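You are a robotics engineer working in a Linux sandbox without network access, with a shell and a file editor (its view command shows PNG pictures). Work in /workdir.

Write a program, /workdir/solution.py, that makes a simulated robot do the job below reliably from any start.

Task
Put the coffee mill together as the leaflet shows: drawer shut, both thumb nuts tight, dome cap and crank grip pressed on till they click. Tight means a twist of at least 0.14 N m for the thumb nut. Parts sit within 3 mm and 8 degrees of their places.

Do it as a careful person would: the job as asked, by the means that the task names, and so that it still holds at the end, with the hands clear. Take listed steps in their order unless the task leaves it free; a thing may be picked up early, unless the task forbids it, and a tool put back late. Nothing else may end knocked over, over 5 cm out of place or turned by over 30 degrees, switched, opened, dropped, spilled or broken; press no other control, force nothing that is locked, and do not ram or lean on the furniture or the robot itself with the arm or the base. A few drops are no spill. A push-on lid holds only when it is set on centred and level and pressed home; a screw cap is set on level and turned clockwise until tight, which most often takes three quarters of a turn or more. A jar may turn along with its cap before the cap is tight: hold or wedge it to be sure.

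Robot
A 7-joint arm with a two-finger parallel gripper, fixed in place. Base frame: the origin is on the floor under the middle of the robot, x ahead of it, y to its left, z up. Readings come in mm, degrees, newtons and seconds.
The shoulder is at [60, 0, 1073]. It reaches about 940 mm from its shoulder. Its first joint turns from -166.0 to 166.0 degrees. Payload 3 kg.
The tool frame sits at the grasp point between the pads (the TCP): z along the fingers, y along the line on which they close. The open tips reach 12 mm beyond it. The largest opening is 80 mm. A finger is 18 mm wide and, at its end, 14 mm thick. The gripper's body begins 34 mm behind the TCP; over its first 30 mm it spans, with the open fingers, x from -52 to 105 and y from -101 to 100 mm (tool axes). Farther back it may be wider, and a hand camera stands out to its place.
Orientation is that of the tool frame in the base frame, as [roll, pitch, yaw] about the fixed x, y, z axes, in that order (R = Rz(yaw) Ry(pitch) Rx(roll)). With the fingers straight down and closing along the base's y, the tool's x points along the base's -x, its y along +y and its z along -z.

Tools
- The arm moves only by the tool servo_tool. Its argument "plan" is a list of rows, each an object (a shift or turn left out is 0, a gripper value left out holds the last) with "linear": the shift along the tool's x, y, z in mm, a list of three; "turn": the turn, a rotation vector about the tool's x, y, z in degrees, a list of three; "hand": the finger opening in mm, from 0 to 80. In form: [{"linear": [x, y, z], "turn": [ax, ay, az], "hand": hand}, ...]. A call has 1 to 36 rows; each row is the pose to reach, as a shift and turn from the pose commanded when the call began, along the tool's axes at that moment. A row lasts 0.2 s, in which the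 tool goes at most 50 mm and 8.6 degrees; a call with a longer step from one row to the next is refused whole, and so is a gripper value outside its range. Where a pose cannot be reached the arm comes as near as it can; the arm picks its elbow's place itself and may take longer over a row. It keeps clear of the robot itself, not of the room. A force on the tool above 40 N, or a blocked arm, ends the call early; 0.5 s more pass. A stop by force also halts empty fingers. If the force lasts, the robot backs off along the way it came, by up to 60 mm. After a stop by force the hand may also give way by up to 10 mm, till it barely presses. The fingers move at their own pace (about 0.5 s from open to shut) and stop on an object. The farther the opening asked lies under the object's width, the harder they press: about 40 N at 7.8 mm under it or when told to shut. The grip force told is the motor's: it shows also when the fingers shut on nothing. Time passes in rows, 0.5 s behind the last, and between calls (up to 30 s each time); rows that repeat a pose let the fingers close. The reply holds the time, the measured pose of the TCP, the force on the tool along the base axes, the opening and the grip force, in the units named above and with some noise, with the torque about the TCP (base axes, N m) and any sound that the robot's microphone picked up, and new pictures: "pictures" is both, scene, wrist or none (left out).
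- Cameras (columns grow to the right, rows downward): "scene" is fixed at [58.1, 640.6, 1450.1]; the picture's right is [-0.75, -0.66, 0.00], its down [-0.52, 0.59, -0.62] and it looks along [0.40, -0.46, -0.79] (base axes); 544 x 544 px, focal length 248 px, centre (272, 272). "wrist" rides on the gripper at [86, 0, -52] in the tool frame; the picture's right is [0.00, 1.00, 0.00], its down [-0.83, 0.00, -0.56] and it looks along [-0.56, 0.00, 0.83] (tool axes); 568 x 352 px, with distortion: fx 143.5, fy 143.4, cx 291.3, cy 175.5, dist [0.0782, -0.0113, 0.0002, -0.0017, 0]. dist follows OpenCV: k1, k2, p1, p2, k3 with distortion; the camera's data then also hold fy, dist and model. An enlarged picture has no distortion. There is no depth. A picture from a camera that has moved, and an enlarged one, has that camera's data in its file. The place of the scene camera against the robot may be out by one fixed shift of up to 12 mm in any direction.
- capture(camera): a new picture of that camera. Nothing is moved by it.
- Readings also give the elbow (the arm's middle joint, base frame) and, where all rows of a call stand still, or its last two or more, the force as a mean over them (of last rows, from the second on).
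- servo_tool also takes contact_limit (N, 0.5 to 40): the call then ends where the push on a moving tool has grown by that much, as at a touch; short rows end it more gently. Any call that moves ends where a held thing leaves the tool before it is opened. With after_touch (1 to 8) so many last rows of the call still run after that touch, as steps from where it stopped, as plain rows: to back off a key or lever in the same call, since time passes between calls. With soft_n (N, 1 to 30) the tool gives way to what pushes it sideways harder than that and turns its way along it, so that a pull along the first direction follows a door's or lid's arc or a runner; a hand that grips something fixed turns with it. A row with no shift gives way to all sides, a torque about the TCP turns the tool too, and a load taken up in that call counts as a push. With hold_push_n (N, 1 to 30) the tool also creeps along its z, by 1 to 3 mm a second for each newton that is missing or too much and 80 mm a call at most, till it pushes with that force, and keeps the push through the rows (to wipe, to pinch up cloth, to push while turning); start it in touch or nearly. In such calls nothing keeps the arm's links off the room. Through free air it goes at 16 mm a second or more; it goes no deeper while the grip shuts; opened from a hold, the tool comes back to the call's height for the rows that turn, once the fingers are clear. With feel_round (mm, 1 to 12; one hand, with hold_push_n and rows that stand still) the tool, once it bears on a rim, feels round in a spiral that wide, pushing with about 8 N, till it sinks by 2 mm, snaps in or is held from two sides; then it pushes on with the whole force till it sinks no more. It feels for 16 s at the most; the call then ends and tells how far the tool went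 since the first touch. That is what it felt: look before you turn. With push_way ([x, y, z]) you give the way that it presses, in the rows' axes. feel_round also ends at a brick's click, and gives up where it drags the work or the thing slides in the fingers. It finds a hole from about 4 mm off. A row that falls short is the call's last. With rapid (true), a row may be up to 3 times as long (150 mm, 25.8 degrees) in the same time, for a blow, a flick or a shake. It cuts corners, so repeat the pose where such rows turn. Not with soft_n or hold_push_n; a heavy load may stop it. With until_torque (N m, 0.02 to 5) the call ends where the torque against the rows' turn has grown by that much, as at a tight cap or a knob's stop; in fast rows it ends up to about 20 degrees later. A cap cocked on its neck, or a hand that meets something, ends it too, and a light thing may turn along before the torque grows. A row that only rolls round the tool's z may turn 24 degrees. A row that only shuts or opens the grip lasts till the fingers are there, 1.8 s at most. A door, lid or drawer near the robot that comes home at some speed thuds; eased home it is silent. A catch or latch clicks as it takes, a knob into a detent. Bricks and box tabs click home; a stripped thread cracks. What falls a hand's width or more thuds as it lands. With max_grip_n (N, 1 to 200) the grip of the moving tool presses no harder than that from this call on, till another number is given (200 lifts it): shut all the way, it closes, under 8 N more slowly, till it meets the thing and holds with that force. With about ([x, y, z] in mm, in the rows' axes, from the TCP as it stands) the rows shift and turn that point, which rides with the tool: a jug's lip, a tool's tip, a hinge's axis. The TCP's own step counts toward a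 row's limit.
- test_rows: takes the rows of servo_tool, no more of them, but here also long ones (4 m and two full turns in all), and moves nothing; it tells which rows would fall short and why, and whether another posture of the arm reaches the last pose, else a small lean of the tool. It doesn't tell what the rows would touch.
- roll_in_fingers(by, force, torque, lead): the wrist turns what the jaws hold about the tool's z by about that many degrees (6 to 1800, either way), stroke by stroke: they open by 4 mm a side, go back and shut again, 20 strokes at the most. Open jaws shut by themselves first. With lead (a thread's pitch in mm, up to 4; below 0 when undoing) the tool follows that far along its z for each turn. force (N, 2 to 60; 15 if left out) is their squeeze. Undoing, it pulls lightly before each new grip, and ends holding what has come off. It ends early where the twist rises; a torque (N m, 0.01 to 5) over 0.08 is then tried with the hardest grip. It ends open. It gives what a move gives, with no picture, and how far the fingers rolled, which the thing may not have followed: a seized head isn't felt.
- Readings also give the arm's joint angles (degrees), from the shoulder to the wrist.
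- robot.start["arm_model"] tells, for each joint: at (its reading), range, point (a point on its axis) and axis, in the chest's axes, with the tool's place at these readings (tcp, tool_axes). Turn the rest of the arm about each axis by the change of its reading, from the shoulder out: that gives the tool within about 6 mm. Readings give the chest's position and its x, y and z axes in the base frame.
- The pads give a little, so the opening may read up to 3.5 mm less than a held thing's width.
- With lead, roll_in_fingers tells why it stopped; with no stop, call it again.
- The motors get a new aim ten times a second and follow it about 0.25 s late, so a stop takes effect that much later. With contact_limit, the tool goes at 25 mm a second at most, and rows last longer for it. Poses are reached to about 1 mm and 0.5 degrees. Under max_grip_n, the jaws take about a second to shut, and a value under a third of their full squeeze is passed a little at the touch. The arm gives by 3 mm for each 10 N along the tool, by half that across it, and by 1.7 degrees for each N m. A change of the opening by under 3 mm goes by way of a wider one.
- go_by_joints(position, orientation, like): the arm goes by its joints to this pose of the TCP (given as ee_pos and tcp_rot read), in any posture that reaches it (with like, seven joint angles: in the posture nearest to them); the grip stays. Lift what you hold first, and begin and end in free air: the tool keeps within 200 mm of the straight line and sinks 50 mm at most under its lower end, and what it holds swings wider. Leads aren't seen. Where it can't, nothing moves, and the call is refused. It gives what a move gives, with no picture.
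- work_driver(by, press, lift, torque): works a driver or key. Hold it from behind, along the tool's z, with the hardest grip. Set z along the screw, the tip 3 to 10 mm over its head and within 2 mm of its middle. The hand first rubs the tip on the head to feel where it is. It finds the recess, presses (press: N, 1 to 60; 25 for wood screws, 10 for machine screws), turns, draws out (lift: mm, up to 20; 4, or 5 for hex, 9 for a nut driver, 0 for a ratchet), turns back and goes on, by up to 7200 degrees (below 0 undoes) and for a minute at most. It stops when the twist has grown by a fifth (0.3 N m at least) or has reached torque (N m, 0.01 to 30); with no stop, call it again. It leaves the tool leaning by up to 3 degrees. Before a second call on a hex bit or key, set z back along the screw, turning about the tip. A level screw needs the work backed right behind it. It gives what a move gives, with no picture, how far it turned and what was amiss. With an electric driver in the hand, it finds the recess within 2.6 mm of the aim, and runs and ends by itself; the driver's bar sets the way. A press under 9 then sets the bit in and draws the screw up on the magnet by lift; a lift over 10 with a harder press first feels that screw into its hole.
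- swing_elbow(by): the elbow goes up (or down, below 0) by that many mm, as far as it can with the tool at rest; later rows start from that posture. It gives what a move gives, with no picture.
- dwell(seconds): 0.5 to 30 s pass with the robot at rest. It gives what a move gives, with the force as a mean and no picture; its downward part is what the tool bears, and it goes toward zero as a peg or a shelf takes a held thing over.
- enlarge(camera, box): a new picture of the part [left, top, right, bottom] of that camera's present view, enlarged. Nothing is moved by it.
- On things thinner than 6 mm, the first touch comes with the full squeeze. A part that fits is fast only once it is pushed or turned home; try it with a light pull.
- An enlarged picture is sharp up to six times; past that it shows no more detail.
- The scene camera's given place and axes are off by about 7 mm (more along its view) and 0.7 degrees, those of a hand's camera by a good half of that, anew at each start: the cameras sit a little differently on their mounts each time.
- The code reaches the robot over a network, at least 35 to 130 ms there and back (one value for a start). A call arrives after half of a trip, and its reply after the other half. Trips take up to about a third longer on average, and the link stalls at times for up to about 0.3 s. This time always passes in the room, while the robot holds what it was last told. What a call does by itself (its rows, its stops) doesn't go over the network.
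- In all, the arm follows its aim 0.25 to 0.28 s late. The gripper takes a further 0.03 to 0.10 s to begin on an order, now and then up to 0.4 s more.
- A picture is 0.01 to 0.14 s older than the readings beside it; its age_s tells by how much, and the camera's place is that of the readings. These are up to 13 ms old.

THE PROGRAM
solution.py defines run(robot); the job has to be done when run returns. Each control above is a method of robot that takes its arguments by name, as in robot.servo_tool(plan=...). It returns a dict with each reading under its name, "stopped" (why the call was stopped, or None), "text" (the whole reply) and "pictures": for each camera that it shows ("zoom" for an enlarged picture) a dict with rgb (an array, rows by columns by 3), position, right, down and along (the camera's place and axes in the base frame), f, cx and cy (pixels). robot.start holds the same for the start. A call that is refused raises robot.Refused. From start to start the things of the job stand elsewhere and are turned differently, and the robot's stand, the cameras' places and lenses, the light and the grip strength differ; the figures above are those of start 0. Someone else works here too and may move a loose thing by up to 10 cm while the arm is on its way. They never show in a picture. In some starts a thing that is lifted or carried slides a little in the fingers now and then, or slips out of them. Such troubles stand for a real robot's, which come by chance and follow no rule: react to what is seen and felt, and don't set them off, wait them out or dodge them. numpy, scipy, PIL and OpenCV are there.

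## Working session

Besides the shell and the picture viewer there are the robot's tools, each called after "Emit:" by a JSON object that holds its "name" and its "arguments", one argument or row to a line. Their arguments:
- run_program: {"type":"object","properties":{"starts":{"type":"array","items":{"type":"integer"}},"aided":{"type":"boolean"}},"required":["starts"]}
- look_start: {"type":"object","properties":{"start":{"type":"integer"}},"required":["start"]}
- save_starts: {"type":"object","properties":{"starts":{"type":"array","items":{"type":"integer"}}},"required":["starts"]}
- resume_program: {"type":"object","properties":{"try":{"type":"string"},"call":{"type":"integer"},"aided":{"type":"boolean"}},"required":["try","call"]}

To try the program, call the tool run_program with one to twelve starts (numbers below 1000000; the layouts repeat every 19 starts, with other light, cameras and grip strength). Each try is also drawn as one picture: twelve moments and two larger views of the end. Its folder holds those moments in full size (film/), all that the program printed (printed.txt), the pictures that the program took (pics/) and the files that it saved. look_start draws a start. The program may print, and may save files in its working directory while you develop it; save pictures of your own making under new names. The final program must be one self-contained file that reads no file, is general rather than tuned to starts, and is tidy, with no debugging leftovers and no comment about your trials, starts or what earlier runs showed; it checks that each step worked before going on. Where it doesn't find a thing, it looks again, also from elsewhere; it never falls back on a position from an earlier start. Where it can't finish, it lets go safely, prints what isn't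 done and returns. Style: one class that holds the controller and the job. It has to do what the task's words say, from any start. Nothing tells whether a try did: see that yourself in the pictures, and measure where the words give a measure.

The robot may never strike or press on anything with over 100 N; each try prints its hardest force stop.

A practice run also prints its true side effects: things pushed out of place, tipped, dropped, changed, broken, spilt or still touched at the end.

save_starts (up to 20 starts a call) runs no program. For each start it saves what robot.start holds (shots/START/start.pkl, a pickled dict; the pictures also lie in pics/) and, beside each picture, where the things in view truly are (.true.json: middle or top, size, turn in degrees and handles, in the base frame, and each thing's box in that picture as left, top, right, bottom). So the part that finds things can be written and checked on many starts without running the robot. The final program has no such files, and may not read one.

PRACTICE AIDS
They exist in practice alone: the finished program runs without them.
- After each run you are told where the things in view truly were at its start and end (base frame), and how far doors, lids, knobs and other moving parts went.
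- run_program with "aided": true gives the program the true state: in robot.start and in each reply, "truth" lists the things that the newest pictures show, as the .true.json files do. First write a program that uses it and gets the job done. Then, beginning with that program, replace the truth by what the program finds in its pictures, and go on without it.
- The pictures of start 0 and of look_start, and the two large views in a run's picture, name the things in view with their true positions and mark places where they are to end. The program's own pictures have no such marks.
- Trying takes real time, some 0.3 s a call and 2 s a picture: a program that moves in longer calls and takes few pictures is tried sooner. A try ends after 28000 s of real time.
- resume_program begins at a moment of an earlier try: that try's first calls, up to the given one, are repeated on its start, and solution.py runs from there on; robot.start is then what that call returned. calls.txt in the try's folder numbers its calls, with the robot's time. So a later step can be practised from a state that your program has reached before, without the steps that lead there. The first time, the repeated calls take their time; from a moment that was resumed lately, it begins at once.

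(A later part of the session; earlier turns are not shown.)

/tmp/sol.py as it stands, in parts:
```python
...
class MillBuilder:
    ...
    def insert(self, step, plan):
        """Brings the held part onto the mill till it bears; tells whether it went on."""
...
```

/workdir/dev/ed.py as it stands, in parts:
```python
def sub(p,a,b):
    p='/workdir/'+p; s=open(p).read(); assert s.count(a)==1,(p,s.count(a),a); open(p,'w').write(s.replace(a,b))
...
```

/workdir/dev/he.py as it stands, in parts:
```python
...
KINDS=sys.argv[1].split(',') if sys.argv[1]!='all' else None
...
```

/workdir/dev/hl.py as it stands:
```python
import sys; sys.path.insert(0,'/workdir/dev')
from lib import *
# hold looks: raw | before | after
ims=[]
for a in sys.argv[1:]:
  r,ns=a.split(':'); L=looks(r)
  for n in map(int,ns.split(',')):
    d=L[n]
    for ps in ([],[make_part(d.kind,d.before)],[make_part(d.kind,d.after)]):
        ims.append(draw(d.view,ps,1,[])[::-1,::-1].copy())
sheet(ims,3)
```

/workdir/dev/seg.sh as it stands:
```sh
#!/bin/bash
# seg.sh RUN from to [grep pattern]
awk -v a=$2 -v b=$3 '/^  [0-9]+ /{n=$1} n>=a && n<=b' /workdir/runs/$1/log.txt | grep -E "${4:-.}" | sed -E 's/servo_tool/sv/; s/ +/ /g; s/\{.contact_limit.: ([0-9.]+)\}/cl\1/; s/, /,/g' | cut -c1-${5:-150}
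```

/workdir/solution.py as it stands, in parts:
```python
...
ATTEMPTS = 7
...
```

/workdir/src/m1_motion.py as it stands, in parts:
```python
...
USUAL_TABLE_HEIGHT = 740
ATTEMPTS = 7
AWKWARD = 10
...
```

```bash
cd /workdir && grep -n "TROUBLE" runs/035_start101/log.txt | cut -c1-200; grep -h "^short" runs/0{27,29,34,35}_*/log.txt | awk '{print $2, $3}' | sort -k1,1 -k2,2n | awk '{a[$1]=a[$1]" "$2} END{for(k in a) print k":"a[k]}'
```

```text
25:TROUBLE 74 drawer RuntimeError('the case left the fingers') lose_hold < act < follow < move < site_case < put_on
65:TROUBLE 148 drawer RuntimeError('the drawer is not where it was') require < sight < grip < pick_up < set_aside < site_case < put_on
130:TROUBLE 244 drawer RuntimeError('the case left the fingers') lose_hold < act < follow < move < site_case < put_on
176:TROUBLE 325 drawer RuntimeError('the case left the fingers') lose_hold < act < follow < move < site_case < put_on
244:TROUBLE 426 drawer RuntimeError('the drawer left the fingers') lose_hold < act < follow < move < travel < insert < put_on
346:TROUBLE 553 ring RuntimeError('the burr ring left the fingers') lose_hold < act < follow < move < travel < insert < put_on
spindle: -0.52 -0.48 -0.42 -0.34 -0.33 -0.24 -0.18 -0.17 -0.08 -0.07 -0.06 -0.02 -0.01 0.14 0.18 0.20 0.23 0.24 0.25 0.30 0.33 0.37 0.38 0.39 0.40 0.45 0.47 0.48 0.74 0.74 0.84 1.34 1.63 1.84 2.11 5.71 14.27
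cap: -0.33 0.20 0.29 0.39 0.47 0.57 0.58 0.63 0.64 0.66 0.67 0.74 0.75 0.75 0.81 0.88 0.98 0.98 1.14 1.15 1.24 1.40 1.44 1.45 1.56 1.70 1.77 1.84 1.97 2.04 2.26 2.27 3.47 3.57 6.56 6.66 6.75 6.87 7.42 7.43 8.05 8.82 9.01 9.09 9.25 9.30 9.32 9.36 9.37 9.60
wheel: -0.73 -0.47 -0.46 -0.45 -0.28 -0.19 -0.19 -0.17 -0.15 -0.13 -0.11 -0.11 -0.08 -0.07 -0.05 -0.04 -0.03 -0.01 0.03 0.06 0.10 0.10 0.11 0.14 0.16 0.17 0.18 0.25 0.32 0.33 0.34 0.39 0.70
nut: 4.97 5.19 5.34 5.49 5.59 5.59 5.61 5.64 5.66 5.67 5.68 5.69 5.75 5.75 5.78 5.78 5.78 5.78 5.82 5.83 5.85 5.87 5.88 5.90 5.93 5.94 5.94 5.94 5.94 5.98 6.00 6.00 6.02 6.03 6.03 6.04 6.06 6.07 6.08 6.09 6.09 6.09 6.09 6.11 6.15 6.20 6.20 6.21 6.21 6.21 6.22 6.23 6.25 6.25 6.26 6.31 6.32 6.32 6.35 6.40 6.52 6.56 6.60 6.63 6.63 6.65 6.73 6.79 6.97 7.08 7.46 7.82 7.90 7.93 8.31 8.31 8.37 8.38 8.40 8.57 8.66 8.67 8.75 8.85 8.94 8.97 9.00 9.04 9.07 9.17 9.17 9.18 9.18 9.22 9.23 9.26 9.31 9.32 9.33 9.38 9.46 9.47 9.48 9.49 9.52 9.53 9.61 9.62 9.64 9.65 9.67 9.67 9.69 9.76 9.77 9.84 9.88 9.94 10.01 10.06 10.19 10.23 10.40 10.42 10.45 11.00 11.68 12.69 13.05 13.15 13.44
hopper: -0.16 -0.11 -0.04 -0.01 0.00 0.01 0.02 0.09 0.09 0.10 0.15 0.16 0.17 0.20 0.22 0.23 0.30 0.32 0.32 0.33 0.34 0.35 0.38 0.38 0.39 0.45 0.56 0.60 0.63 0.63 0.68 0.68 0.74 0.88 0.91
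ring: -0.33 -0.23 -0.14 -0.13 -0.12 -0.03 -0.03 0.02 0.05 0.07 0.08 0.11 0.11 0.14 0.16 0.23 0.26 0.26 0.29 0.29 0.36 0.43 0.45 0.45 0.47 0.48 0.53 0.54 0.55 0.56 0.62 0.68 0.71 0.75 0.76 0.79 1.25 11.62 11.96
drawer: -3.04 -2.96 -2.84 -2.79 -2.58 -2.54 -2.54 -2.47 -2.36 -2.29 -2.21 -2.13 -2.09 -2.08 -2.05 -2.01 -1.94 -1.93 -1.88 -1.88 -1.88 -1.87 -1.86 -1.84 -1.83 -1.79 -1.76 -1.61 -1.58 -1.48 -1.41 -1.35 -1.21 -1.15 -1.13 -0.81 -0.55
crank: -1.12 -0.85 -0.78 -0.75 -0.53 -0.46 -0.37 -0.21 -0.03 0.01 0.04 0.09 0.12 0.15 0.15 0.17 0.18 0.19 0.22 0.26 0.32 0.34 0.34 0.35 0.50 0.53 0.61 0.72 0.72 0.78 0.83 0.98 1.02
sleeve: -0.37 -0.31 -0.31 -0.28 -0.28 -0.24 -0.20 -0.16 -0.12 -0.05 -0.02 -0.01 0.01 0.07 0.13 0.14 0.14 0.17 0.20 0.22 0.27 0.38 0.40 0.43 0.43 0.50 0.60 0.62 0.62 0.63 0.76 0.76 0.92
grip: -0.63 -0.31 -0.28 -0.20 -0.08 0.04 0.04 0.05 0.10 0.16 0.28 0.28 0.34 0.35 0.38 0.38 0.44 0.49 0.49 0.50 0.50 0.55 0.57 0.64 0.79 0.88 0.88 0.90 1.18 1.43 1.74 1.83 7.16 8.79 9.95 10.02 10.64 11.62 11.99 12.09 12.15
```

```bash
cd /workdir && for d in runs/035_*; do echo -n "$d: "; grep "^short" $d/log.txt | awk '$3>3{printf "%s %s; ", $2, $3}'; echo; done; grep -n proud src/*.py | cut -c1-140; dev/seg.sh 035_start101 68 76 '.' 200;  dev/seg.sh 035_start101 240 246 '.' 200; dev/seg.sh 035_start101 321 327 '.' 200; dev/seg.sh 035_start101 395 412 'sv' 200
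```

```text
runs/035_start101: nut 7.46; nut 8.40; nut 8.37; nut 6.03; nut 6.09; cap 9.30; cap 9.25; cap 9.37; cap 9.09; cap 9.60; cap 9.32; cap 9.36; cap 8.82; 
runs/035_start102: nut 8.31; nut 6.22; nut 6.21; 
runs/035_start103: ring 11.96; nut 5.83; nut 6.11; cap 6.87; cap 6.75; cap 6.66; 
runs/035_start105: nut 6.65; nut 6.35; cap 3.57; cap 3.47; 
runs/035_start106: nut 6.00; nut 5.78; 
runs/035_start108: nut 9.88; nut 6.15; nut 6.09; 
runs/035_start111: nut 5.64; nut 6.25; grip 12.15; 
runs/035_start113: nut 6.08; nut 5.66; grip 10.64; 
runs/035_start114: nut 6.03; nut 5.87; 
runs/035_start117: nut 6.31; nut 8.38; nut 9.23; nut 10.40; nut 6.00; grip 11.99; 
runs/035_start120: nut 5.61; nut 6.06; 
runs/035_start121: nut 8.75; nut 8.31; nut 10.06; nut 5.82; nut 5.75; 
src/b_shapes.py:63:def leaflet_step(kind, seat, entry, proud=0, sway=1, droop=0):
src/b_shapes.py:66:    Till it is fastened it stands proud of that seat, and the play in the parts under it lets it sway sideways."""
src/b_shapes.py:67:    return Record(kind=kind, seat=pose(seat, (0, droop, 0)), entry=np.array(entry, float), proud=proud, sway=sway)
src/b_shapes.py:75:    *[leaflet_step("nut", (x, y, 84), (0, 0, 10), proud=6) for x, y, _ in STUDS],
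src/b_shapes.py:79:    leaflet_step("cap", (0, 0, 176), (0, 0, 7), proud=1.7, sway=3),
src/m4_job.py:113:            if short - step.proud < min(4, 0.35 * (entry - step.proud)):
src/m4_job.py:164:        nut.turned = min(nut.turned, 360 * step.proud / THREAD_PITCH)
src/m4_job.py:168:            to_go = step.proud - nut.turned / 360 * THREAD_PITCH
src/m4_job.py:224:        """Looks at a fitted part, from other sides if need be: it is home, turned, proud of its seat or unseen."""
src/m4_job.py:247:                verdict = "home" if placed and abs(turn[2]) < 4 else "turned" if placed else "proud"
src/m4_job.py:268:        if verdict == "proud" and not fasten:
 69 sv 2 73.50 [689.6,308.6,863.3] F [0.2,-0.7,-0.5] M 0.00 o 54.10 q 29 41 -4 90 3 49 -30 
 70 sv 15 cl4 77.10 [689.1,308.7,822.8] F [-0.2,-0.1,0.9] M -0.01 o 54.10 q 29 45 -3 90 3 45 -30 
 track 71 case 1 True 0.53 [ 0.36 0.65 -0. ] [0. 0. 0.05]
 72 sv 2 78.30 [689.1,308.7,822.9] F [-0.2,-0.6,-0.1] M 0.01 o 54.10 q 29 45 -3 90 3 45 -30 
 73 sv 3 79.70 [688.9,308.3,822.4] F [-0.9,-0.6,0.8] M -0.25 o 40.20 q 29 45 -3 90 3 45 -30 
 74 sv 16 83.80 [688.3,308.2,867.6] F [0.4,-0.2,1.0] M -0.01 o 0.30 q 30 40 -5 91 4 49 -31 row 16: the held thing left the tool; the commanded pose is now the measured one 
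TROUBLE 74 drawer RuntimeError('the case left the fingers') lose_hold < act < follow < move < site_case < put_on
 75 sv 3 85.60 [688.3,308.2,867.6] F [-0.2,-1.0,0.0] M -0.02 o 7.90 q 30 40 -5 91 4 49 -31 
 76 sv 9 cl15 88.00 [687.8,308.4,897.4] F [-0.5,0.3,-0.7] M -0.02 o 7.90 q 30 37 -5 91 4 52 -30 
 240 sv 15 cl4 284.20 [633.9,298.3,822.8] F [0.7,-0.2,0.2] M -0.02 o 54.10 q 29 36 -2 105 1 39 -118 
 track 241 case 1 True 0.50 [0.05 0.13 0.11] [-0. -0. -0.01]
 242 sv 2 285.40 [633.3,297.4,822.7] F [0.3,-0.2,-0.1] M 0.02 o 54.10 q 29 36 -2 105 1 38 -118 
 243 sv 3 286.80 [633.4,297.4,822.8] F [-1.8,-1.5,-0.4] M -0.08 o 40.20 q 29 36 -2 105 1 38 -118 
 244 sv 8 289.00 [633.9,298.5,842.9] F [0.5,-0.6,-0.9] M -0.01 o 0.00 q 29 34 -1 105 1 41 -118 
TROUBLE 244 drawer RuntimeError('the case left the fingers') lose_hold < act < follow < move < site_case < put_on
 245 sv 3 290.20 [633.9,298.4,843.0] F [-1.6,0.1,0.5] M 0.01 o 7.90 q 29 34 -1 105 1 41 -118 
 246 sv 9 cl15 292.60 [633.6,298.5,872.7] F [0.1,0.6,0.0] M -0.01 o 7.90 q 28 31 -1 105 1 44 -118 
 322 sv 2 379.30 [630.8,294.8,821.8] F [0.9,0.7,0.5] M -0.01 o 53.90 q 43 38 -17 106 16 39 53 
 323 sv 2 380.20 [631.1,294.8,823.7] F [-0.7,0.1,0.0] M -0.01 o 53.90 q 43 37 -17 106 16 39 53 
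 324 sv 3 381.60 [630.9,294.7,823.7] F [-0.8,0.0,2.1] M -0.29 o 40.40 q 43 37 -17 106 16 39 53 
 325 sv 11 384.60 [631.8,295.0,850.3] F [-0.1,0.1,0.1] M 0.00 o 0.20 q 44 34 -18 106 15 42 54 row 11: the held thing left the tool; the commanded pose is now the measured one 
TROUBLE 325 drawer RuntimeError('the case left the fingers') lose_hold < act < follow < move < site_case < put_on
 326 sv 3 385.90 [631.8,295.1,850.3] F [-0.5,-0.2,-0.9] M 0.03 o 7.90 q 44 34 -18 106 15 42 54 
 327 sv 9 cl15 388.40 [631.6,295.1,879.9] F [-0.8,-0.4,-0.2] M 0.02 o 7.90 q 44 31 -18 106 13 45 55 
```

```bash
cd /workdir && grep -n "stroke" runs/035_start101/log.txt | tail -4; for d in runs/0{27,29,34,35}_*; do echo -n "${d#runs/}: grip "; grep "^stroke" $d/log.txt | awk '{if($6>m)m=$6}END{printf "%s ", m}'; grep TROUBLE $d/log.txt | grep -o "the [a-z ]* left" | awk '{printf "%s,", $(NF-1)}'; echo; done; dev/seg.sh 035_start101 1318 1345 'hyp|hold|short|track' 200; dev/seg.sh 035_start101 1420 1450 'hyp|hold|short|track|inspect' 200; grep inspect runs/035_start101/log.txt
```

```text
1015:stroke 0.48 89.98 0 0.03 43.00
1029:stroke 0.23 90.14 0 -0.01 42.80
1043:stroke -0.02 24.39 1 -0.06 43.20
1057:stroke -0.08 2.53 2 -0.08 43.20
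027_start10: grip 39.20 nut,
027_start11: grip  
027_start13: grip 26.90 
027_start14: grip 43.40 
027_start15: grip 44.50 
027_start4: grip 31.20 
027_start5: grip 44.50 
027_start9: grip 40.50 nut,
029_start16: grip 37.30 
029_start17: grip 44.60 drawer,hopper,
029_start18: grip 28.40 
029_start19: grip 26.40 
029_start21: grip 26.50 
029_start22: grip 40.20 
029_start25: grip 22.90 case,drawer,drawer,
029_start26: grip  spindle,
029_start27: grip 23.20 
029_start30: grip 20.40 
034_start1: grip 36.60 
034_start12: grip 38.50 sleeve,
034_start14: grip 44.00 drawer,wheel,cap,
034_start15: grip 44.30 
034_start2: grip 42.20 wheel,wheel,
034_start4: grip 31.60 
034_start5: grip 44.80 
034_start9: grip  
035_start101: grip 43.40 case,case,case,drawer,ring,
035_start102: grip 28.60 
035_start103: grip 30.20 hopper,
035_start105: grip 44.40 ring,
035_start106: grip 28.10 
035_start108: grip 23.60 
035_start111: grip 23.20 
035_start113: grip 38.50 
035_start114: grip 44.50 
035_start117: grip 33.30 
035_start120: grip 22.30 
035_start121: grip 23.50 drawer,
 track 1320 cap 1 True 0.71 [-0.04 0.44 -0.02] [0. 0. 0.]
hyp 0.42 0.56 [ 1.28 0.32 -1.29] [ 0.11 9.93 -0.01]
 hold 1325 cap 0.56 [ 2.7 0.23 -1.43] [ 0.1 9.93 -0.01] true-est [-1.36 1.59 -2.27] tilt 0 9.73
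 track 1328 hopper 1 True 0.66 [0.08 0.04 0.05] [-0. 0. 0.01]
hyp 0.55 0.60 [-1.05 0.04 0.55] [ 0.01 -1.47 -0.01]
 hold 1329 cap 0.55 [-0.01 -0.07 -0. ] [-0.01 -0. 0.01] true-est [-0.4 1.86 -1.5 ] tilt 9 0.34
hyp 0.55 0.66 [-1.63 -0.12 1.03] [ -0.04 -10.18 -0. ]
 hold 1331 cap 0.55 [-0. 0.01 -0. ] [-0.01 -0. 0. ] true-est [-0.25 1.26 -1.22] tilt 9 0.34
 track 1332 hopper 1 True 0.67 [ 0.18 -0.19 -0.01] [-0. 0. 0.03]
short cap 9.30 [0. 0. 0.]
 track 1338 hopper 1 True 0.67 [-0.33 0.09 0.02] [-0. 0. -0.]
hyp 0.57 0.59 [-1.28 0.04 0.71] [-0.05 -1.33 0. ]
 hold 1339 cap 0.57 [-0. -0.1 -0. ] [-0.01 -0. 0.01] true-est [-1.05 1.52 -1.66] tilt 9 0.32
hyp 0.54 0.56 [-0.42 0.03 0.22] [-0.02 -1.05 -0. ]
 hold 1341 cap 0.54 [-0. 0.02 -0. ] [-0.01 -0. 0.01] true-est [-0.57 2. -1.17] tilt 9 0.33
 track 1342 hopper 1 True 0.68 [ 0.13 -0.03 -0.01] [-0. 0. 0.01]
short cap 9.25 [0. 0. 0.]
 track 1421 cap 1 True 0.77 [ 0.11 -0.16 0.05] [-0. -0. -0.01]
hyp 0.37 0.62 [ 0.51 0.5 -1.15] [0.04 5.1 0. ]
 hold 1426 cap 0.62 [ 1.24 0.07 -1.19] [ 0.02 5.1 -0. ] true-est [-0.98 0.29 -0.99] tilt 0 5.10
 track 1429 hopper 1 True 0.76 [-0.35 0.18 0.06] [ 0. 0. -0.11]
hyp 0.58 0.56 [-0.39 0.11 0.23] [-0.07 -5.56 0. ]
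 hold 1430 cap 0.58 [-0.01 -0.08 -0. ] [0. 0. 0.] true-est [-0.43 0.33 -1.27] tilt 5 0.24
hyp 0.55 0.53 [ 1. -0.14 -0.65] [ 0.03 3.35 -0. ]
 hold 1432 cap 0.55 [-0.01 -0.1 -0.01] [ 0.01 0. -0. ] true-est [-0.48 1.03 -0.87] tilt 5 0.16
 track 1433 hopper 1 True 0.77 [0.36 0.08 0.06] [-0. 0. -0.01]
short cap 0.81 [0. 0. 0.]
inspect drawer 0.58 [ 0.63  0.52 -0.01] [-0.    0.   -0.14]
inspect ring 0.86 [-0.08  0.29  0.34] [-0.07  0.02  0.01]
inspect spindle 0.58 [ 0.61  0.82 -1.06] [ 0.08 -0.05  0.  ]
inspect hopper 0.80 [0.03 0.86 0.07] [0.02 0.1  0.06]
inspect nut 0.76 [-1.   -0.16  0.64] [ 0.05 -0.44 -0.01]
inspect nut 0.70 [-0.92 -0.27 -1.44] [-0.04 -0.01 -0.  ]
inspect sleeve 0.86 [-0.26 -0.27 -0.49] [ 0.13 -0.21  0.  ]
inspect wheel 0.77 [ 0.48 -1.21 -0.06] [-0.11  0.04  0.  ]
inspect crank 0.66 [ 0.3  -0.05 -0.82] [-0.21 -0.16 -0.17]
inspect cap 0.77 [1.27 1.15 0.25] [ 0.17 -0.03 -0.15]
inspect grip 0.73 [ 0.51 -1.93 -0.25] [0.99 1.24 0.13]
inspect crank 0.56 [ 1.28  2.43 -2.43] [-0.22  0.01 -2.94]
inspect cap 0.74 [1.59 0.97 0.04] [ 0.21  0.16 -0.05]
inspect drawer 0.53 [-0.62 -0.24  0.  ] [-0.    0.   -0.06]
```

```bash
cd /workdir && python3 - <<'E'
import sys; sys.path.insert(0,'dev')
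from ed import *
sub('src/m1_motion.py','ATTEMPTS = 7','ATTEMPTS = 12')
sub('src/b_shapes.py','proud=1.7','proud=1.1')
E
grep -E "TROUBLE|STOCK|END" runs/035_start105/log.txt | cut -c1-330; cat src/m3_planning.py
```

```text
STOCK 64 cas 0.46 hop 0.72 blo 0.69 dra 0.60 cra 0.52 spi 0.51 gri 0.62 whe 0.68 rin 0.56/t25 nut 0.68 nut 0.67 sle 0.63 cap 0.50 
TROUBLE 132 ring RuntimeError('the burr ring left the fingers') lose_hold < act < follow < move < travel < insert < put_on
STOCK 201 cas 0.55 hop 0.71 blo 0.72 cra 0.55 spi 0.50 gri 0.62 whe 0.68 nut 0.63 nut 0.67 sle 0.64 cap 0.50 rin 0.60 
TROUBLE 940 cap RuntimeError('the dome cap does not sit as it should') require
STOCK 998 cas 0.55 blo 0.74 gri 0.66 cap 0.49 
TROUBLE 1011 cap RuntimeError('the fingers missed the dome cap') grip < pick_up < put_on
STOCK 1074 cas 0.55 blo 0.72 gri 0.63 cap 0.41 
TROUBLE 1082 cap RuntimeError('the dome cap is not where it was') require < sight < grip < pick_up < put_on
STOCK 1149 cas 0.55 blo 0.73 gri 0.63 cap 0.46 
TROUBLE 1155 cap RuntimeError("something is in the hand's way") creep < grip < pick_up < put_on
STOCK 1215 cas 0.55 blo 0.73 gri 0.66 cap 0.44 
TROUBLE 1221 cap RuntimeError("something is in the hand's way") creep < grip < pick_up < put_on
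STOCK 1283 cas 0.55 blo 0.73 gri 0.63 cap 0.45 
TROUBLE 1291 cap RuntimeError('the dome cap is not where it was') require < sight < grip < pick_up < put_on
STOCK 1357 cas 0.55 blo 0.71 gri 0.60 cap 0.46 
TROUBLE 1365 cap RuntimeError('the dome cap is not where it was') require < sight < grip < pick_up < put_on
END [('case', [546.0, 320.0, 787.0], -97.0, 0), ('ring', [547.0, 319.0, 818.0], -112.0, 180), ('spindle', [546.0, 320.0, 861.0], -96.0, 0), ('hopper', [546.0, 319.0, 849.0], 83.0, 0), ('sleeve', [546.0, 320.0, 884.0], 116.0, 1), ('wheel', [546.0, 319.0, 895.0], -64.0, 4), ('crank', [553.0, 282.0, 907.0], -80.0, 4), ('drawer', [5
    # ------------------------------------------------------------ planning

    def posture(self, tools):
        """The arm with its elbow up: its wrist's place and stretch, its forearm's way, its wrist's bend and twist."""
        along = tools[..., :3, 2]
        flange = tools[..., :3, 3] - HAND_LENGTH * along - self.shoulder
        outward, bends = unit(np.cross(along, np.cross(UP, flange))), []
        for _ in range(2):
            wrist = flange - WRIST_OFFSET * outward
            stretch = norm(wrist, axis=-1, keepdims=True)
            dip = np.arccos(np.clip((stretch ** 2 + FOREARM ** 2 - UPPER_ARM ** 2) / (2 * stretch * FOREARM), -1, 1))
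            forearm = (wrist / stretch * np.cos(dip + FOREARM_SET)
                       - unit(np.cross(wrist, np.cross(UP, wrist))) * np.sin(dip + FOREARM_SET))
            bends.append(np.degrees(np.arctan2((forearm * outward).sum(-1), (forearm * along).sum(-1))))
            outward = unit(np.cross(along, np.cross(forearm, along)))
        return Record(wrist=self.shoulder + wrist, stretch=stretch[..., 0], forearm=forearm, bend=bends[0],
                      twist=wrap(bearing(np.einsum("...i,...ij->...j", outward, tools[..., :3, :3])) + 135))

    def forearm(self, tool):
        """Middles of balls round the forearm, which bulges to the left."""
        arm = self.posture(tool)
        ways = [-arm.forearm, unit(np.cross(arm.forearm, tool[:3, 2]))]
        return arm.wrist + np.array([(0, 0), (70, 0), (140, 20), (0, 78), (70, 60)]) @ ways

    def strain(self, tools):
        """How awkward poses are for the arm; infinite where they are out of reach."""
        arm = self.posture(tools)
        twist = np.maximum(np.abs(self.wrist_twist(tools)), np.abs(arm.twist) + np.maximum(0, 30 - arm.bend))
        excess = [(twist - 115) / 20, (arm.stretch - 670) / 12, (350 - arm.stretch) / 20, (20 - arm.bend) / 4]
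        cost = tilt(tools @ DOWN) / 12 + np.maximum(0, excess).sum(0)
        for failed in self.shunned:
            near = norm((tools - failed)[..., :2, 3], axis=-1) < 40
            cost = cost + 30 * (near & (norm((tools - failed)[..., :3, :3], axis=(-2, -1)) < 0.6))
        return np.where((twist < 153) & (arm.stretch > 250) & (arm.stretch < ARM_LENGTH), cost, np.inf)

    def gaps(self, tool, opening, obstacles):
        """The room to spare between each piece of the hand and forearm and the obstacles, table and wall."""
        middles, halves, margins = hand_boxes(opening)
        corners = apply(inverse(self.table.frame) @ tool, middles[:, None] + CORNERS * halves[:, None])
        heights = corners[..., 2].min(1) - np.r_[0, 0, margins[2:]]
        floor = self.table.frame[2, 3] + min(heights[:2].min() - 0.3, heights[2:].min() - 10)
        obstacles = obstacles[np.searchsorted(obstacles[:, 2], floor):]
        local = apply(inverse(tool), obstacles)
        local = local[(np.abs(local[:, 0] - 23) < 100) & (np.abs(local[:, 1] + 11) < 135)]
        gaps = np.minimum(box_distances(local, middles, halves), self.table.high[1] - 10 - corners[..., 1].max(1))
        forearm = self.forearm(tool)
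        high = obstacles[np.searchsorted(obstacles[:, 2], forearm[:, 2].min() - ARM_RADIUS - 10):]
        return np.r_[gaps[:2] - margins[:2], np.minimum(gaps - margins, heights)[2:],
                     box_distances(high, forearm, np.zeros(3)) - ARM_RADIUS]

    def tightness(self, tool, opening, obstacles):
        """How cramped a pose is for the hand; infinite if it does not fit."""
        gaps = self.gaps(tool, opening, obstacles)
        return np.inf if gaps.min() < (-1.2 if self.held else 0) else (np.maximum(0, 1 - gaps / 10) ** 2).sum() * 3

    def obstacles(self, parts, margin=0):
        """Points on these parts and on all else, which the margin takes to be farther off the wall; lowest first."""
        points = np.r_[self.clutter - margin * self.table.frame[:3, 1], cloud_of(parts)]
        return points[np.argsort(points[:, 2])]

    def route(self, start, goal):
        """Waypoints up, across and down to the goal, as low as leaves room for the hand and its load."""
        obstacles, table = self.obstacles(self.others()), self.table

        def drawn_in(tool, height, from_wall=0, radius=1000, upright=False):
            spot = apply(inverse(table.frame), tool[:3, 3])
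            reach = apply(table.frame, (spot[0], min(spot[1], table.high[1] - from_wall), height)) - self.shoulder
            reach[:2] *= min(1, radius / norm(reach[:2]))
            tool = hand_pose(tool[:3, 3], heading_of(tool)) if upright else tool
            return moved(tool, self.shoulder + reach - tool[:3, 3])

        def is_free(tool, room, bend):
            sunk, arm = moved(tool, -8 * UP), self.posture(tool)
            return (arm.stretch < ARM_LENGTH and arm.bend > bend
                    and self.gaps(sunk, self.reading["opening"], obstacles).min() > room
                    and (not self.held or gap_round(self.held.body, sunk @ self.in_hand, obstacles) > 5))

        lowest = max(start[2, 3], goal[2, 3]) - table.frame[2, 3]
        for room, rise, detour in product((5, -1), range(0, 260, 25), DETOURS):
            height = max(lowest, 0 if self.held or room < 0 else 170) + rise
            way = [drawn_in(start, height), drawn_in(start, height, *detour),
                   drawn_in(goal, height, *detour), drawn_in(goal, height)]
            bends = (-90, 8 if room > 0 and norm(start - goal) > 80 else -90, -90)
            if all(is_free(tool, room, bend) for *ends, bend in zip(way, way[1:], bends)
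                   for tool in self.line(*ends, 12, 6)):
                return way + [goal]
        raise RuntimeError("no free way leads there")

    def seats(self, step, case):
        """The poses in which a part sits as the leaflet shows."""
        spacing = 15 if SHAPES[step.kind].round else 180 if step.kind == "hopper" else 360
        return [case @ step.seat @ pose(turn=(0, 0, spin)) for spin in range(0, 360, spacing)]

    def approach(self, pick, width, obstacles, fine):
        """The least cramped way to set the open fingers round a part: its cost, the opening and a sideways offset.

        From an offset, one finger sweeps the part in as the hand shuts."""
        ways = [(width + 14, 0), (width + 7, 0)] + [(80, side * (73 - width) / 2) for side in (-1, 1) if fine]
        return min((self.tightness(pick @ pose((0, offset, 0)), opening, obstacles) + abs(opening - width - 14) / 7,
                    opening, offset) for opening, offset in ways)

    def plan(self, part, seats, obstacles, entry=(0, 0, 0), fine=False):
        """The easiest grasp from which the part can go to one of the seats, or None; a held part keeps its grasp."""
        width, best = HOLDS[part.kind][0], Record(cost=np.inf)
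        picks, at_pick, at_place = grasps(part, fine), {}, {}
        strains = self.strain(picks)[:, None]
        if part is self.held:
            picks, at_pick, strains = (part.frame @ inverse(self.in_hand))[None], {0: (0, 0, 0)}, 0
        with_part = np.r_[obstacles, cloud_of([part])]
        with_part = with_part[np.argsort(with_part[:, 2])]
        places = np.array(seats) @ inverse(part.frame) @ picks[:, None]
        strains = (strains + np.maximum(self.strain(places), self.strain(pose(entry) @ places))
                   + np.abs(self.wrist_twist(places) - self.wrist_twist(picks)[:, None]) / 200)
        strains[places[..., 2, 2] > -0.55] = np.inf
        for index, turn in zip(*np.unravel_index(np.argsort(strains, None), strains.shape)):
            pick, place, cost = picks[index], places[index, turn], strains[index, turn]
            if cost + 2 >= best.cost:
                break
            if index not in at_pick:
                at_pick[index] = self.approach(pick, width, with_part, fine)
            cramp, opening, offset = at_pick[index]
            if cost + cramp >= best.cost:
                continue
            key = tuple(np.rint(place * (50, 50, 50, 1)).flat)
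            if key not in at_place:
                at_place[key] = max(self.tightness(tool, width + 8, obstacles) for tool in (place, pose(entry) @ place))
            if cost + cramp + at_place[key] < best.cost:
                best = Record(cost=cost + cramp + at_place[key], part=part, pick=pick, place=place, opening=opening,
                              offset=pose((0, offset, 0)), seat=place @ inverse(pick) @ part.frame)
        return best if best.cost < np.inf else None

    def plan_step(self, step, part, case, others, fine=False):
        """Plans one step of the leaflet for a case at this pose, among these other parts."""
        obstacles, seats, entry = self.obstacles(others), self.seats(step, case), case[:3, :3] @ step.entry
        if step.kind == "drawer":
            beside = self.obstacles([other for other in others if other.kind != "case"])
            if in_drawer_way(apply(inverse(case), beside)).any():
                return None
            seats, entry = [seats[0] @ pose((0, -DRAWER_LEFT_OUT, 1))], entry * 0.8
        return self.plan(part, seats, obstacles, entry, fine)

    def best_plan(self, step):
        """A plan for the held part, or else for the handiest of the loose parts that suit the step; or None."""
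        parts = [self.held] if self.held else self.parts
        for fine in (False, True):
            plans = [self.plan_step(step, part, self.part("case").frame, self.others(part), fine)
                     for part in parts if part.kind == step.kind and not part.step]
            if any(plans):
                return min(filter(None, plans), key=lambda plan: plan.cost)
        return None

    def plan_aside(self, part, sites):
        """A plan for setting a part down away from these poses of the case, as nearly upright as one grasp allows.

        What has to stay on its side gets a quarter turn, so that the hand can come at it another way."""
        table, obstacles = self.table, self.obstacles(self.others(part))
        kept_free = [make_part("case", site) for site in sites] + [make_part("drawer", sites[-1] @ pose((0, -130, 0)))]
        spots = apply(table.frame, lattice(*map(steps, table.low + 75, table.high - 110, (20, 20)), [0]))
        rooms = KDTree(np.r_[obstacles, cloud_of(kept_free)][:, :2]).query(spots[:, :2])[0] - norm(part.body.high[:2])
        efforts = (norm(spots - middle_of(part), axis=1) / 12 - np.minimum(rooms, 70)
                   + np.maximum(0, np.abs(norm((spots - self.shoulder)[:, :2], axis=1) - 570) - 150))
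        spots = spots[[index for index in np.argsort(efforts)[:12] if rooms[index] > 0]][::3]
        tips = [np.eye(4)]
        if tilt(part.frame) > 30:
            tips += sorted((tip for tip in resting_tips(part.kind) if 78 < tilt(tip) < 135), key=tilt)
        if part.kind == "spindle":
            tips.reverse()
        spins = np.arange(-135, 46 if part.kind == "drawer" else 225, 30)
        leans = (0, 12, -12, 24, -24) if part.body.round else [0]
        for tip, lean, fine, spot in product(tips, leans, (False, True), spots):
            leaning = grounded(part.body, tip @ pose(turn=(0, lean, 0)))
            seats = [pose(spot, spin * UP) @ leaning for spin in spins + bearing(spot - self.shoulder)]
            if tilt(tip) and abs(tilt(tip) - tilt(part.frame)) < 30:
                seats = [seat for seat in seats if 50 < wrap(bearing(seat[:3, 2]) - bearing(part.frame[:3, 2])) < 130]
            plan = self.plan(part, seats, obstacles, 30 * UP, fine)
            if plan:
                plan.rest = plan.seat @ inverse(leaning) @ grounded(part.body, tip)
                return plan
        raise RuntimeError(f"the hand cannot get at the {name_of(part.kind)}")

    def poses_over(self, spot, heading, opening, others):
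        """Upright tool poses at a spot that leave room for the hand, the handiest first."""
        obstacles, turns = self.obstacles(others), range(-160, 161, 40)
        tools = [hand_pose(spot, heading + turn) for turn in turns]
        costs = [abs(turn) / 20 + self.strain(tool) + self.tightness(tool, opening, obstacles)
                 for turn, tool in zip(turns, tools)]
        require(min(costs) < np.inf, "there is no room for the hand over the mill")
        return [tools[index] for index in np.argsort(costs) if costs[index] < np.inf]

    def nut_stroke(self, step, case, obstacles):
        """The widest span of headings, from high to low, through which the hand can turn a seated nut."""
        spot = apply(case @ step.seat, (HOLDS["nut"][1][0] + tip_depth(0)) * UP)
        headings = bearing(case[:3, 3] - spot) + np.arange(45, -46, -5)
        tools = [hand_pose(spot, heading) for heading in headings]
        return headings[largest_patch(np.array([self.strain(tool) + self.tightness(tool, 30, obstacles) < np.inf
                                                for tool in tools]))]

    def site_cost(self, site, loose, limit):
        """How hard it would be to fit these parts with the case at this pose; infinite over the limit."""
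        mill, total = [make_part("case", site)], 0
        for step in LEAFLET:
            part = next((part for part in loose if part.kind == step.kind), None)
            loose = [other for other in loose if other is not part]
            if part and tilt(part.frame) < 45:
                plan = self.plan_step(step, part, site, mill + loose)
                total += plan.cost if plan else np.inf if step.kind == "drawer" else 60
            if step.kind == "nut":
                total += 300 / (1 + len(self.nut_stroke(step, site, self.obstacles(mill + loose, 15))))
            if total >= limit:
                return np.inf
            mill.append(make_part(step.kind, site @ step.seat))
        return total

    def sites(self):
        """Poses for the case on the table, each with the parts that would have to make way; the handiest first."""
        case, table, ranked = self.part("case"), self.table, []
        loose = [part for part in self.others(case) if part.kind not in ("block", "spindle")
                 and self.plan(part, [part.frame], self.obstacles(self.others(part)))]
        fixed = self.obstacles(self.others(case, *loose))
        clouds = [thin(fixed[fixed[:, 2] < table.frame[2, 3] + 40], 12)] + [thin(cloud_of([part]), 6) for part in loose]
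        points, owners = np.concatenate(clouds), np.repeat(range(-1, len(loose)), list(map(len, clouds)))
        stays = ~np.isin(owners, [index for index, part in enumerate(loose) if part.kind == "drawer"])
        shifts = lattice(*[range(-200, 201, 20)] * 2, [0])
        shifts = shifts[KDTree(fixed[:, :2]).query(case.frame[:2, 3] + shifts[:, :2])[0] > 72]
        for shift, turn in product(shifts, range(-170, 181, 10)):
            site = moved(case.frame, shift, turn * UP)
            on_table = apply(inverse(table.frame) @ site, np.r_[68 * CORNERS, [[0, -130, 0]]])[:, :2]
            if (on_table > table.low + 30).all() and (on_table < table.high - 25).all():
                local = apply(inverse(site), points)
                rooms = np.abs(local[:, :2]).max(1) - 68
                hit = np.unique(owners[(rooms < 5) | stays & in_drawer_way(local)])
                effort = (norm(shift) / 60 + abs(turn) / 120 - rooms[~np.isin(owners, hit)].min(initial=60) / 15
                          + max(0, norm(site[:2, 3] - self.shoulder[:2]) - 660) / 20 + 3 * len(hit))
                if -1 not in hit:
                    ranked.append((effort, site, [loose[index] for index in hit]))
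        return [entry[1:] for entry in sorted(ranked, key=lambda entry: entry[0])]

    def low_way(self, case, plan, obstacles):
        """The poses through which the case goes to its new site, as low over the table as is free."""
        turn = self.wound_heading(plan.place) - self.wound_heading(plan.pick)
        shift = (plan.seat - case.frame)[:3, 3]
        for lift in (6, 12, 21, 27, 45):
            way = [moved(case.frame, share * shift + lift * UP, share * turn * UP) for share in np.linspace(0, 1, 33)]
            high = obstacles[obstacles[:, 2] > case.frame[2, 3] + lift - 5] + 5 * UP
            room = min(6, gap_round(case.body, way[0], high) - 0.5)
            if all(gap_round(case.body, frame, high) > max(room, 0)
                   and self.gaps(frame @ inverse(case.frame) @ plan.pick, 40, obstacles).min() > 0 for frame in way):
                return way
        return None

    def plan_site(self):
        """A plan for moving the case to where the job is easiest, or None if it is best left in place."""
        case, best, tried, rated = self.part("case"), None, [], 0
        limit = self.site_cost(case.frame, self.others(case), np.inf) - 15
        for site, in_the_way in self.sites():
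            if any(norm((site - other)[:3, 3]) < 45 and site[:3, 0] @ other[:3, 0] > 0.9 for other in tried):
                continue
            tried.append(site)
            loose = self.others(case, *in_the_way)
            plan = self.plan(case, [site], self.obstacles(loose))
            way = plan and self.low_way(case, plan, self.obstacles(loose))
            if way:
                effort = (way[0] - site)[2, 3] / 3 + norm((way[0] - site)[:2, 3]) / 25 + 25 * len(in_the_way)
                cost, rated = effort + self.site_cost(site, loose, limit - effort), rated + 1
                if cost < limit:
                    best, limit, plan.way, plan.in_the_way = plan, cost, way, in_the_way
            if rated >= (12 if limit < 100 else 24 if limit < 200 else 60):
                break
        return best
```

```bash
cd /workdir
cat > dev/tidy.py <<'E'
import ast,re,collections
s=open('/workdir/solution.py').read(); t=ast.parse(s)
for i,l in enumerate(s.splitlines(),1):
    if len(l)>120 or l!=l.rstrip(): print('LONG',i,len(l),l)
C=collections.Counter(re.findall(r'[A-Za-z_]\w*',s))
for n in ast.walk(t):
    if isinstance(n,(ast.FunctionDef,ast.ClassDef)) and C[n.name]<2: print('unused def',n.name)
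    if isinstance(n,(ast.Import,ast.ImportFrom)):
        for a in n.names:
            if C[a.asname or a.name]<2: print('unused import',a.name)
    if isinstance(n,ast.FunctionDef):
        st={x.id for x in ast.walk(n) if isinstance(x,ast.Name) and isinstance(x.ctx,ast.Store)}|{a.arg for a in n.args.args}
        ld={x.id for x in ast.walk(n) if isinstance(x,ast.Name) and isinstance(x.ctx,ast.Load)}
        for u in st-ld-{'_','self'}: print('unused local',n.name,u)
G={x.id for n in t.body if isinstance(n,ast.Assign) for x in ast.walk(n) if isinstance(x,ast.Name) and isinstance(x.ctx,ast.Store)}
L={x.id for x in ast.walk(t) if isinstance(x,ast.Name) and isinstance(x.ctx,ast.Load)}
print('unused globals',G-L)
import builtins
D={x.id for x in ast.walk(t) if isinstance(x,ast.Name) and isinstance(x.ctx,ast.Store)}|{x.arg for x in ast.walk(t) if isinstance(x,ast.arg)}|{x.name for x in ast.walk(t) if isinstance(x,(ast.FunctionDef,ast.ClassDef,ast.ExceptHandler))}|{a.asname or a.name for x in ast.walk(t) if isinstance(x,(ast.Import,ast.ImportFrom)) for a in x.names}
print('undefined',L-D-set(dir(builtins)))
A={x.attr for x in ast.walk(t) if isinstance(x,ast.Attribute) and isinstance(x.ctx,ast.Store)}|{k.arg for x in ast.walk(t) if isinstance(x,ast.Call) and getattr(x.func,'id','')=='Record' for k in x.keywords}
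print('unused attrs',A-{x.attr for x in ast.walk(t) if isinstance(x,ast.Attribute) and isinstance(x.ctx,ast.Load)})
print('classes',[n.name for n in ast.walk(t) if isinstance(n,ast.ClassDef)])
E
python3 dev/build.py && python3 dev/tidy.py; cat src/0_head.py; sed -n 60,229p src/e_finding.py
```

```text
1842 lines
unused def __init__
unused globals {'_'}
undefined set()
unused attrs set()
classes ['MillBuilder']
"""Puts the coffee mill together. Lengths are in mm, angles in degrees, forces in newtons."""

from contextlib import suppress
from functools import cache
from itertools import cycle, product
from types import SimpleNamespace as Record

import cv2
import numpy as np
from numpy.linalg import norm
from scipy import ndimage
from scipy.spatial import KDTree
from scipy.spatial.transform import Rotation


        flags = [has_colour(view.tones[::2, ::2] - tone, colour) for colour in COLOURS]
        pixels = project(view, points)
        inside = in_picture(view, pixels)
        inside[inside] = past_the_hand(view, pixels[inside])
        counts[inside] += look_up(np.dstack(flags + [np.ones_like(flags[0])]), pixels[inside] / 2)
    shares = (counts[:, :-1] / (counts[:, -1:] + np.float32(2))).T.reshape(-1, *map(len, axes))
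    return Record(shares=dict(zip(COLOURS, shares)), frame=frame @ pose(low))


def colour_guesses(kind, space, tips, levels):
    """Poses at which the part would cover cells of its colour, the likeliest first.

    The part is tipped in each given way, turned all round and set on each level."""
    body, guesses = SHAPES[kind], []
    shares = space.shares[body.solids[0].colour]
    too_wide = int(min((body.high - body.low)[:2]) / CELL) + 3
    too_long = int(2 * body.radius / CELL) + 6
    filled = ndimage.grey_closing(shares, (3, 3, 1))
    shares = shares - 0.9 * np.max([ndimage.grey_opening(filled, size)
                                    for size in ((too_wide, too_wide, 1), (too_long, 1, 1), (1, too_long, 1))], 0)
    shares -= 0.6 * ndimage.uniform_filter(shares, (int(3 * body.radius / CELL),) * 2 + (1,))
    rim = int(body.radius / CELL) + 1
    padded = np.pad(shares, ((rim, rim), (rim, rim), (0, 0))).transpose(2, 0, 1).copy()
    for tip, level in product(tips, levels):
        skin = body.skin[body.colours == body.solids[0].colour]
        skin = apply(tip, skin[skin[:, 1] @ tip[2, :3] > -0.3, 0] - body.middle)
        skin = skin[np.linspace(0, len(skin) - 1, 97).astype(int)]
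        height = level - apply(tip, body.skin[:, 0] - body.middle)[:, 2].min()
        even = body.round and abs(tip[2, 2]) > 0.99
        turns = [pose(turn=(0, 0, yaw)) for yaw in steps(0, 360, 360 if even else np.degrees(CELL / body.radius))]
        scores = np.zeros((len(turns),) + shares.shape[:2], np.float32)
        for score, turn in zip(scores, turns):
            for x, y, z in np.rint((apply(turn, skin) + height * UP) / CELL + (rim, rim, 0)).astype(int):
                score += padded[min(z, len(padded) - 1), x:x + score.shape[0], y:y + score.shape[1]] / len(skin)
        peaks = (scores == ndimage.maximum_filter(scores, 3, mode="wrap")) & (scores > 0.02)
        for turn, x, y in np.argwhere(peaks)[np.argsort(-scores[peaks])[:100]]:
            frame = space.frame @ pose((x * CELL, y * CELL, height)) @ turns[turn] @ tip @ pose(-body.middle)
            guesses.append((scores[turn, x, y], frame))
    return [frame for _, frame in sorted(guesses, key=lambda guess: -guess[0])]


def overlaps(part, others):
    """Whether a good share of the part would lie inside one of the others."""
    points = apply(part.frame, part.body.skin[::3, 0] - 1.5 * part.body.skin[::3, 1])
    return any((depth_in(other.body.solids, apply(inverse(other.frame), points)) > 0).mean() > 0.25 for other in others
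               if norm(middle_of(other) - middle_of(part)) < other.body.radius + part.body.radius)


def is_borne(part, floor, others):
    """Whether the part's foot is on the table or over another part."""
    points = cloud_of([part])
    foot = points[points[:, 2] < points[:, 2].min() + 1].mean(0)
    return foot[2] < floor + 3 or any((np.abs(apply(inverse(other.frame), foot) - other.body.middle)
                                       < other.body.high - other.body.middle)[:2].all() for other in others)


def best_fits(guesses, tries, floor, views, others, tone):
    """Tries guessed parts against the edges in the views; gives the fitted ones that can rest so, the best first."""
    parts = []
    for part in guesses:
        alike = sum(norm(middle_of(part) - middle_of(other)) < 0.6 * part.body.radius for other in parts)
        if alike < max(4, tries // 8) and is_borne(part, floor, others) and not overlaps(part, others):
            parts.append(part)
        if len(parts) == tries:
            break
    if parts and parts[0].slack == STANDING:
        span = np.arange(-6, 6.1, 1.2)
        changes = lattice(span, span, [0], [0], [0], [0] if parts[0].body.round else (-3, -1.5, 0, 1.5, 3))
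        parts = sorted(parts, key=lambda part: -slide(part, views, others, changes))[:6]
    for part in parts:
        fit([(part, views)], (4, 3, 2) * (part.slack == FREE) + (1.5, 1, 0.6, 0.4), others)
        rate(part, views, others, tone)
    return sorted((part for part in parts if is_borne(part, floor + 2, others) and not overlaps(part, others)),
                  key=lambda part: -part.score)


def best_turned(part, views, others, tone):
    """Tells apart the quarter turns of a part that cover nearly the same space."""
    twins = [make_part(part.kind, part.frame, part.slack) for _ in range(4 if part.kind in ("case", "hopper") else 2)]
    for index, twin in enumerate(twins):
        nudge(twin, np.r_[0, 0, 0, part.frame[:3, 2] * index * 360 / len(twins)])
        fit([(twin, views)], (2, 1, 0.6, 0.4), others)
        rate(twin, views, others, tone)
    if part.kind == "case":
        return max(twins, key=lambda twin: (colour_votes(twin, views, others, tone, "brass") - 0.25).sum())
    return max(twins, key=lambda twin: twin.score)


def grounded(body, tip):
    """The pose of a body that is tipped in this way and touches the level zero."""
    return pose(-apply(tip, body.skin[:, 0])[:, 2].min() * UP) @ tip


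def resting_tips(kind):
    """The ways other than upright in which a part can lie on a flat top or lean on an edge."""
    body = SHAPES[kind]
    ways = unit(lattice(*[np.arange(-12, 13)] * 3))
    ways = thin(ways[norm(ways, axis=1) > 0], 0.06)
    if body.round:
        ways = revolve(1.0, 0.0, np.radians(np.arange(-90, 91, 2)))[:, [0, 2, 1]]
    heights = ((body.skin[:, 0].mean(0) - body.cloud) @ ways.T).max(0)
    stable = [way for way, height in zip(ways, heights) if way[2] < 0.9 and height <= heights[ways @ way > 0.99].min()]
    tips = [pose(turn=turn_onto(way, UP) if way[2] > -0.999 else (0, 180, 0)) for way in stable]
    return tips + [pose(turn=(0, lean, 0)) for lean in range(15, 80 if kind == "spindle" else 40, 12) if body.round]


def rolled_over(part):
    """A round part in each of its lying poses, with its widest section over the same spot."""
    radii, heights = part.body.solids[0].corners.T
    waist, level = heights[radii > 0.97 * radii.max()].mean() * UP, cloud_of([part])[:, 2].min()
    for tip in resting_tips(part.kind):
        for yaw in steps(0, 360, 360 if tilt(tip) > 175 else min(30, 400 / part.body.radius)) if tilt(tip) > 78 else ():
            frame = pose(turn=yaw * UP) @ grounded(part.body, tip)
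            yield make_part(part.kind, pose((*apply(part.frame - frame, waist)[:2], level)) @ frame, FREE)


def search(kind, space, views, others, tone):
    """The best fit of a kind of part: upright if that is borne out well, else in any resting pose."""
    tops, floor = dict(block=14, hopper=4, drawer=4, case=80), space.frame[2, 3]
    levels = {0} | {round(other.frame[2, 3] - floor + tops[other.kind]) for other in others if other.kind in tops}
    small = SHAPES[kind].round
    frames = colour_guesses(kind, space, [np.eye(4)], [5] if kind == "spindle" else levels if small else [0])
    fits = best_fits([make_part(kind, frame) for frame in frames], 50 if small else 16, floor, views, others, tone)
    if fits and not small:
        fits = [best_turned(fits[0], views, others, tone)]
    if not (fits and fits[0].score > SURE) and kind not in ("case", "block"):
        frames = colour_guesses(kind, space, [np.eye(4)] + resting_tips(kind), levels)
        fits += best_fits([make_part(kind, frame, FREE) for frame in frames], 50, floor, views, others, tone)
        for part in sorted(fits, key=lambda part: -part.score)[:small]:
            fits += best_fits(rolled_over(part), 500, floor, views, others, tone)
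    return max(fits, key=lambda part: part.score, default=None)


def track(part, views, others, reach=6):
    """Refits a part near its last pose; if the views do not bear that out, it keeps that pose."""
    before, span = part.frame, np.linspace(-reach, reach, 13)
    slide(part, views, others, lattice(span, span))
    fit([(part, views)], (1.2, 0.7, 0.4, 0.25), others)
    part.score = edge_score(part, views, others)
    if part.score < LIKELY:
        part.frame = before
    return part.score >= LIKELY


def find_pads(view, tool):
    """Where the view shows the dark pads of the shut fingers, between their pale backs."""
    pads, shifts = make_part("pads", tool, (3, 3, 3, 0.01, 0.01, 0.01)), lattice(*[range(-14, 15)] * 3)
    pale, dark = (look_up(view.tones, project(view, apply(tool, lattice([8.7], (-y, y), (-4, 2, 7))) + shifts[:, None]))
                  for y in (10.5, 6.5))
    contrast = pale[..., 2].min(1) - dark[..., 2].max(1)
    slide(pads, [view], [], shifts[contrast >= contrast.max() - 0.3])
    slide(pads, [view], [], shifts / 7)
    fit([(pads, [view])], (1, 0.6, 0.3))
    return pads.frame


def clutter_heights(views, tone, table, parts):
    """Cells of the table top, and how high whatever else stands there may be; leaflets lean on the wall."""
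    axes = [np.arange(low, high, CELL) for low, high in zip(table.low, table.high)]
    cells = apply(table.frame, lattice(*axes, [0])).reshape(*map(len, axes), 3)
    taken = ndimage.median_filter(bare(views, tone, cells)[0] == 0, 5)
    if parts:
        taken &= KDTree(cloud_of(parts)[:, :2]).query(cells[..., :2])[0] > 12
    taken = ndimage.binary_dilation(ndimage.binary_opening(taken, np.ones((4, 4))))
    by_wall = axes[1] > table.high[1] - 140
    heights = 150.0 * taken
    heights[:, by_wall] = np.minimum(2.8 * CELL * np.cumsum(taken[:, by_wall], 1), 305)
    return cells, heights
```

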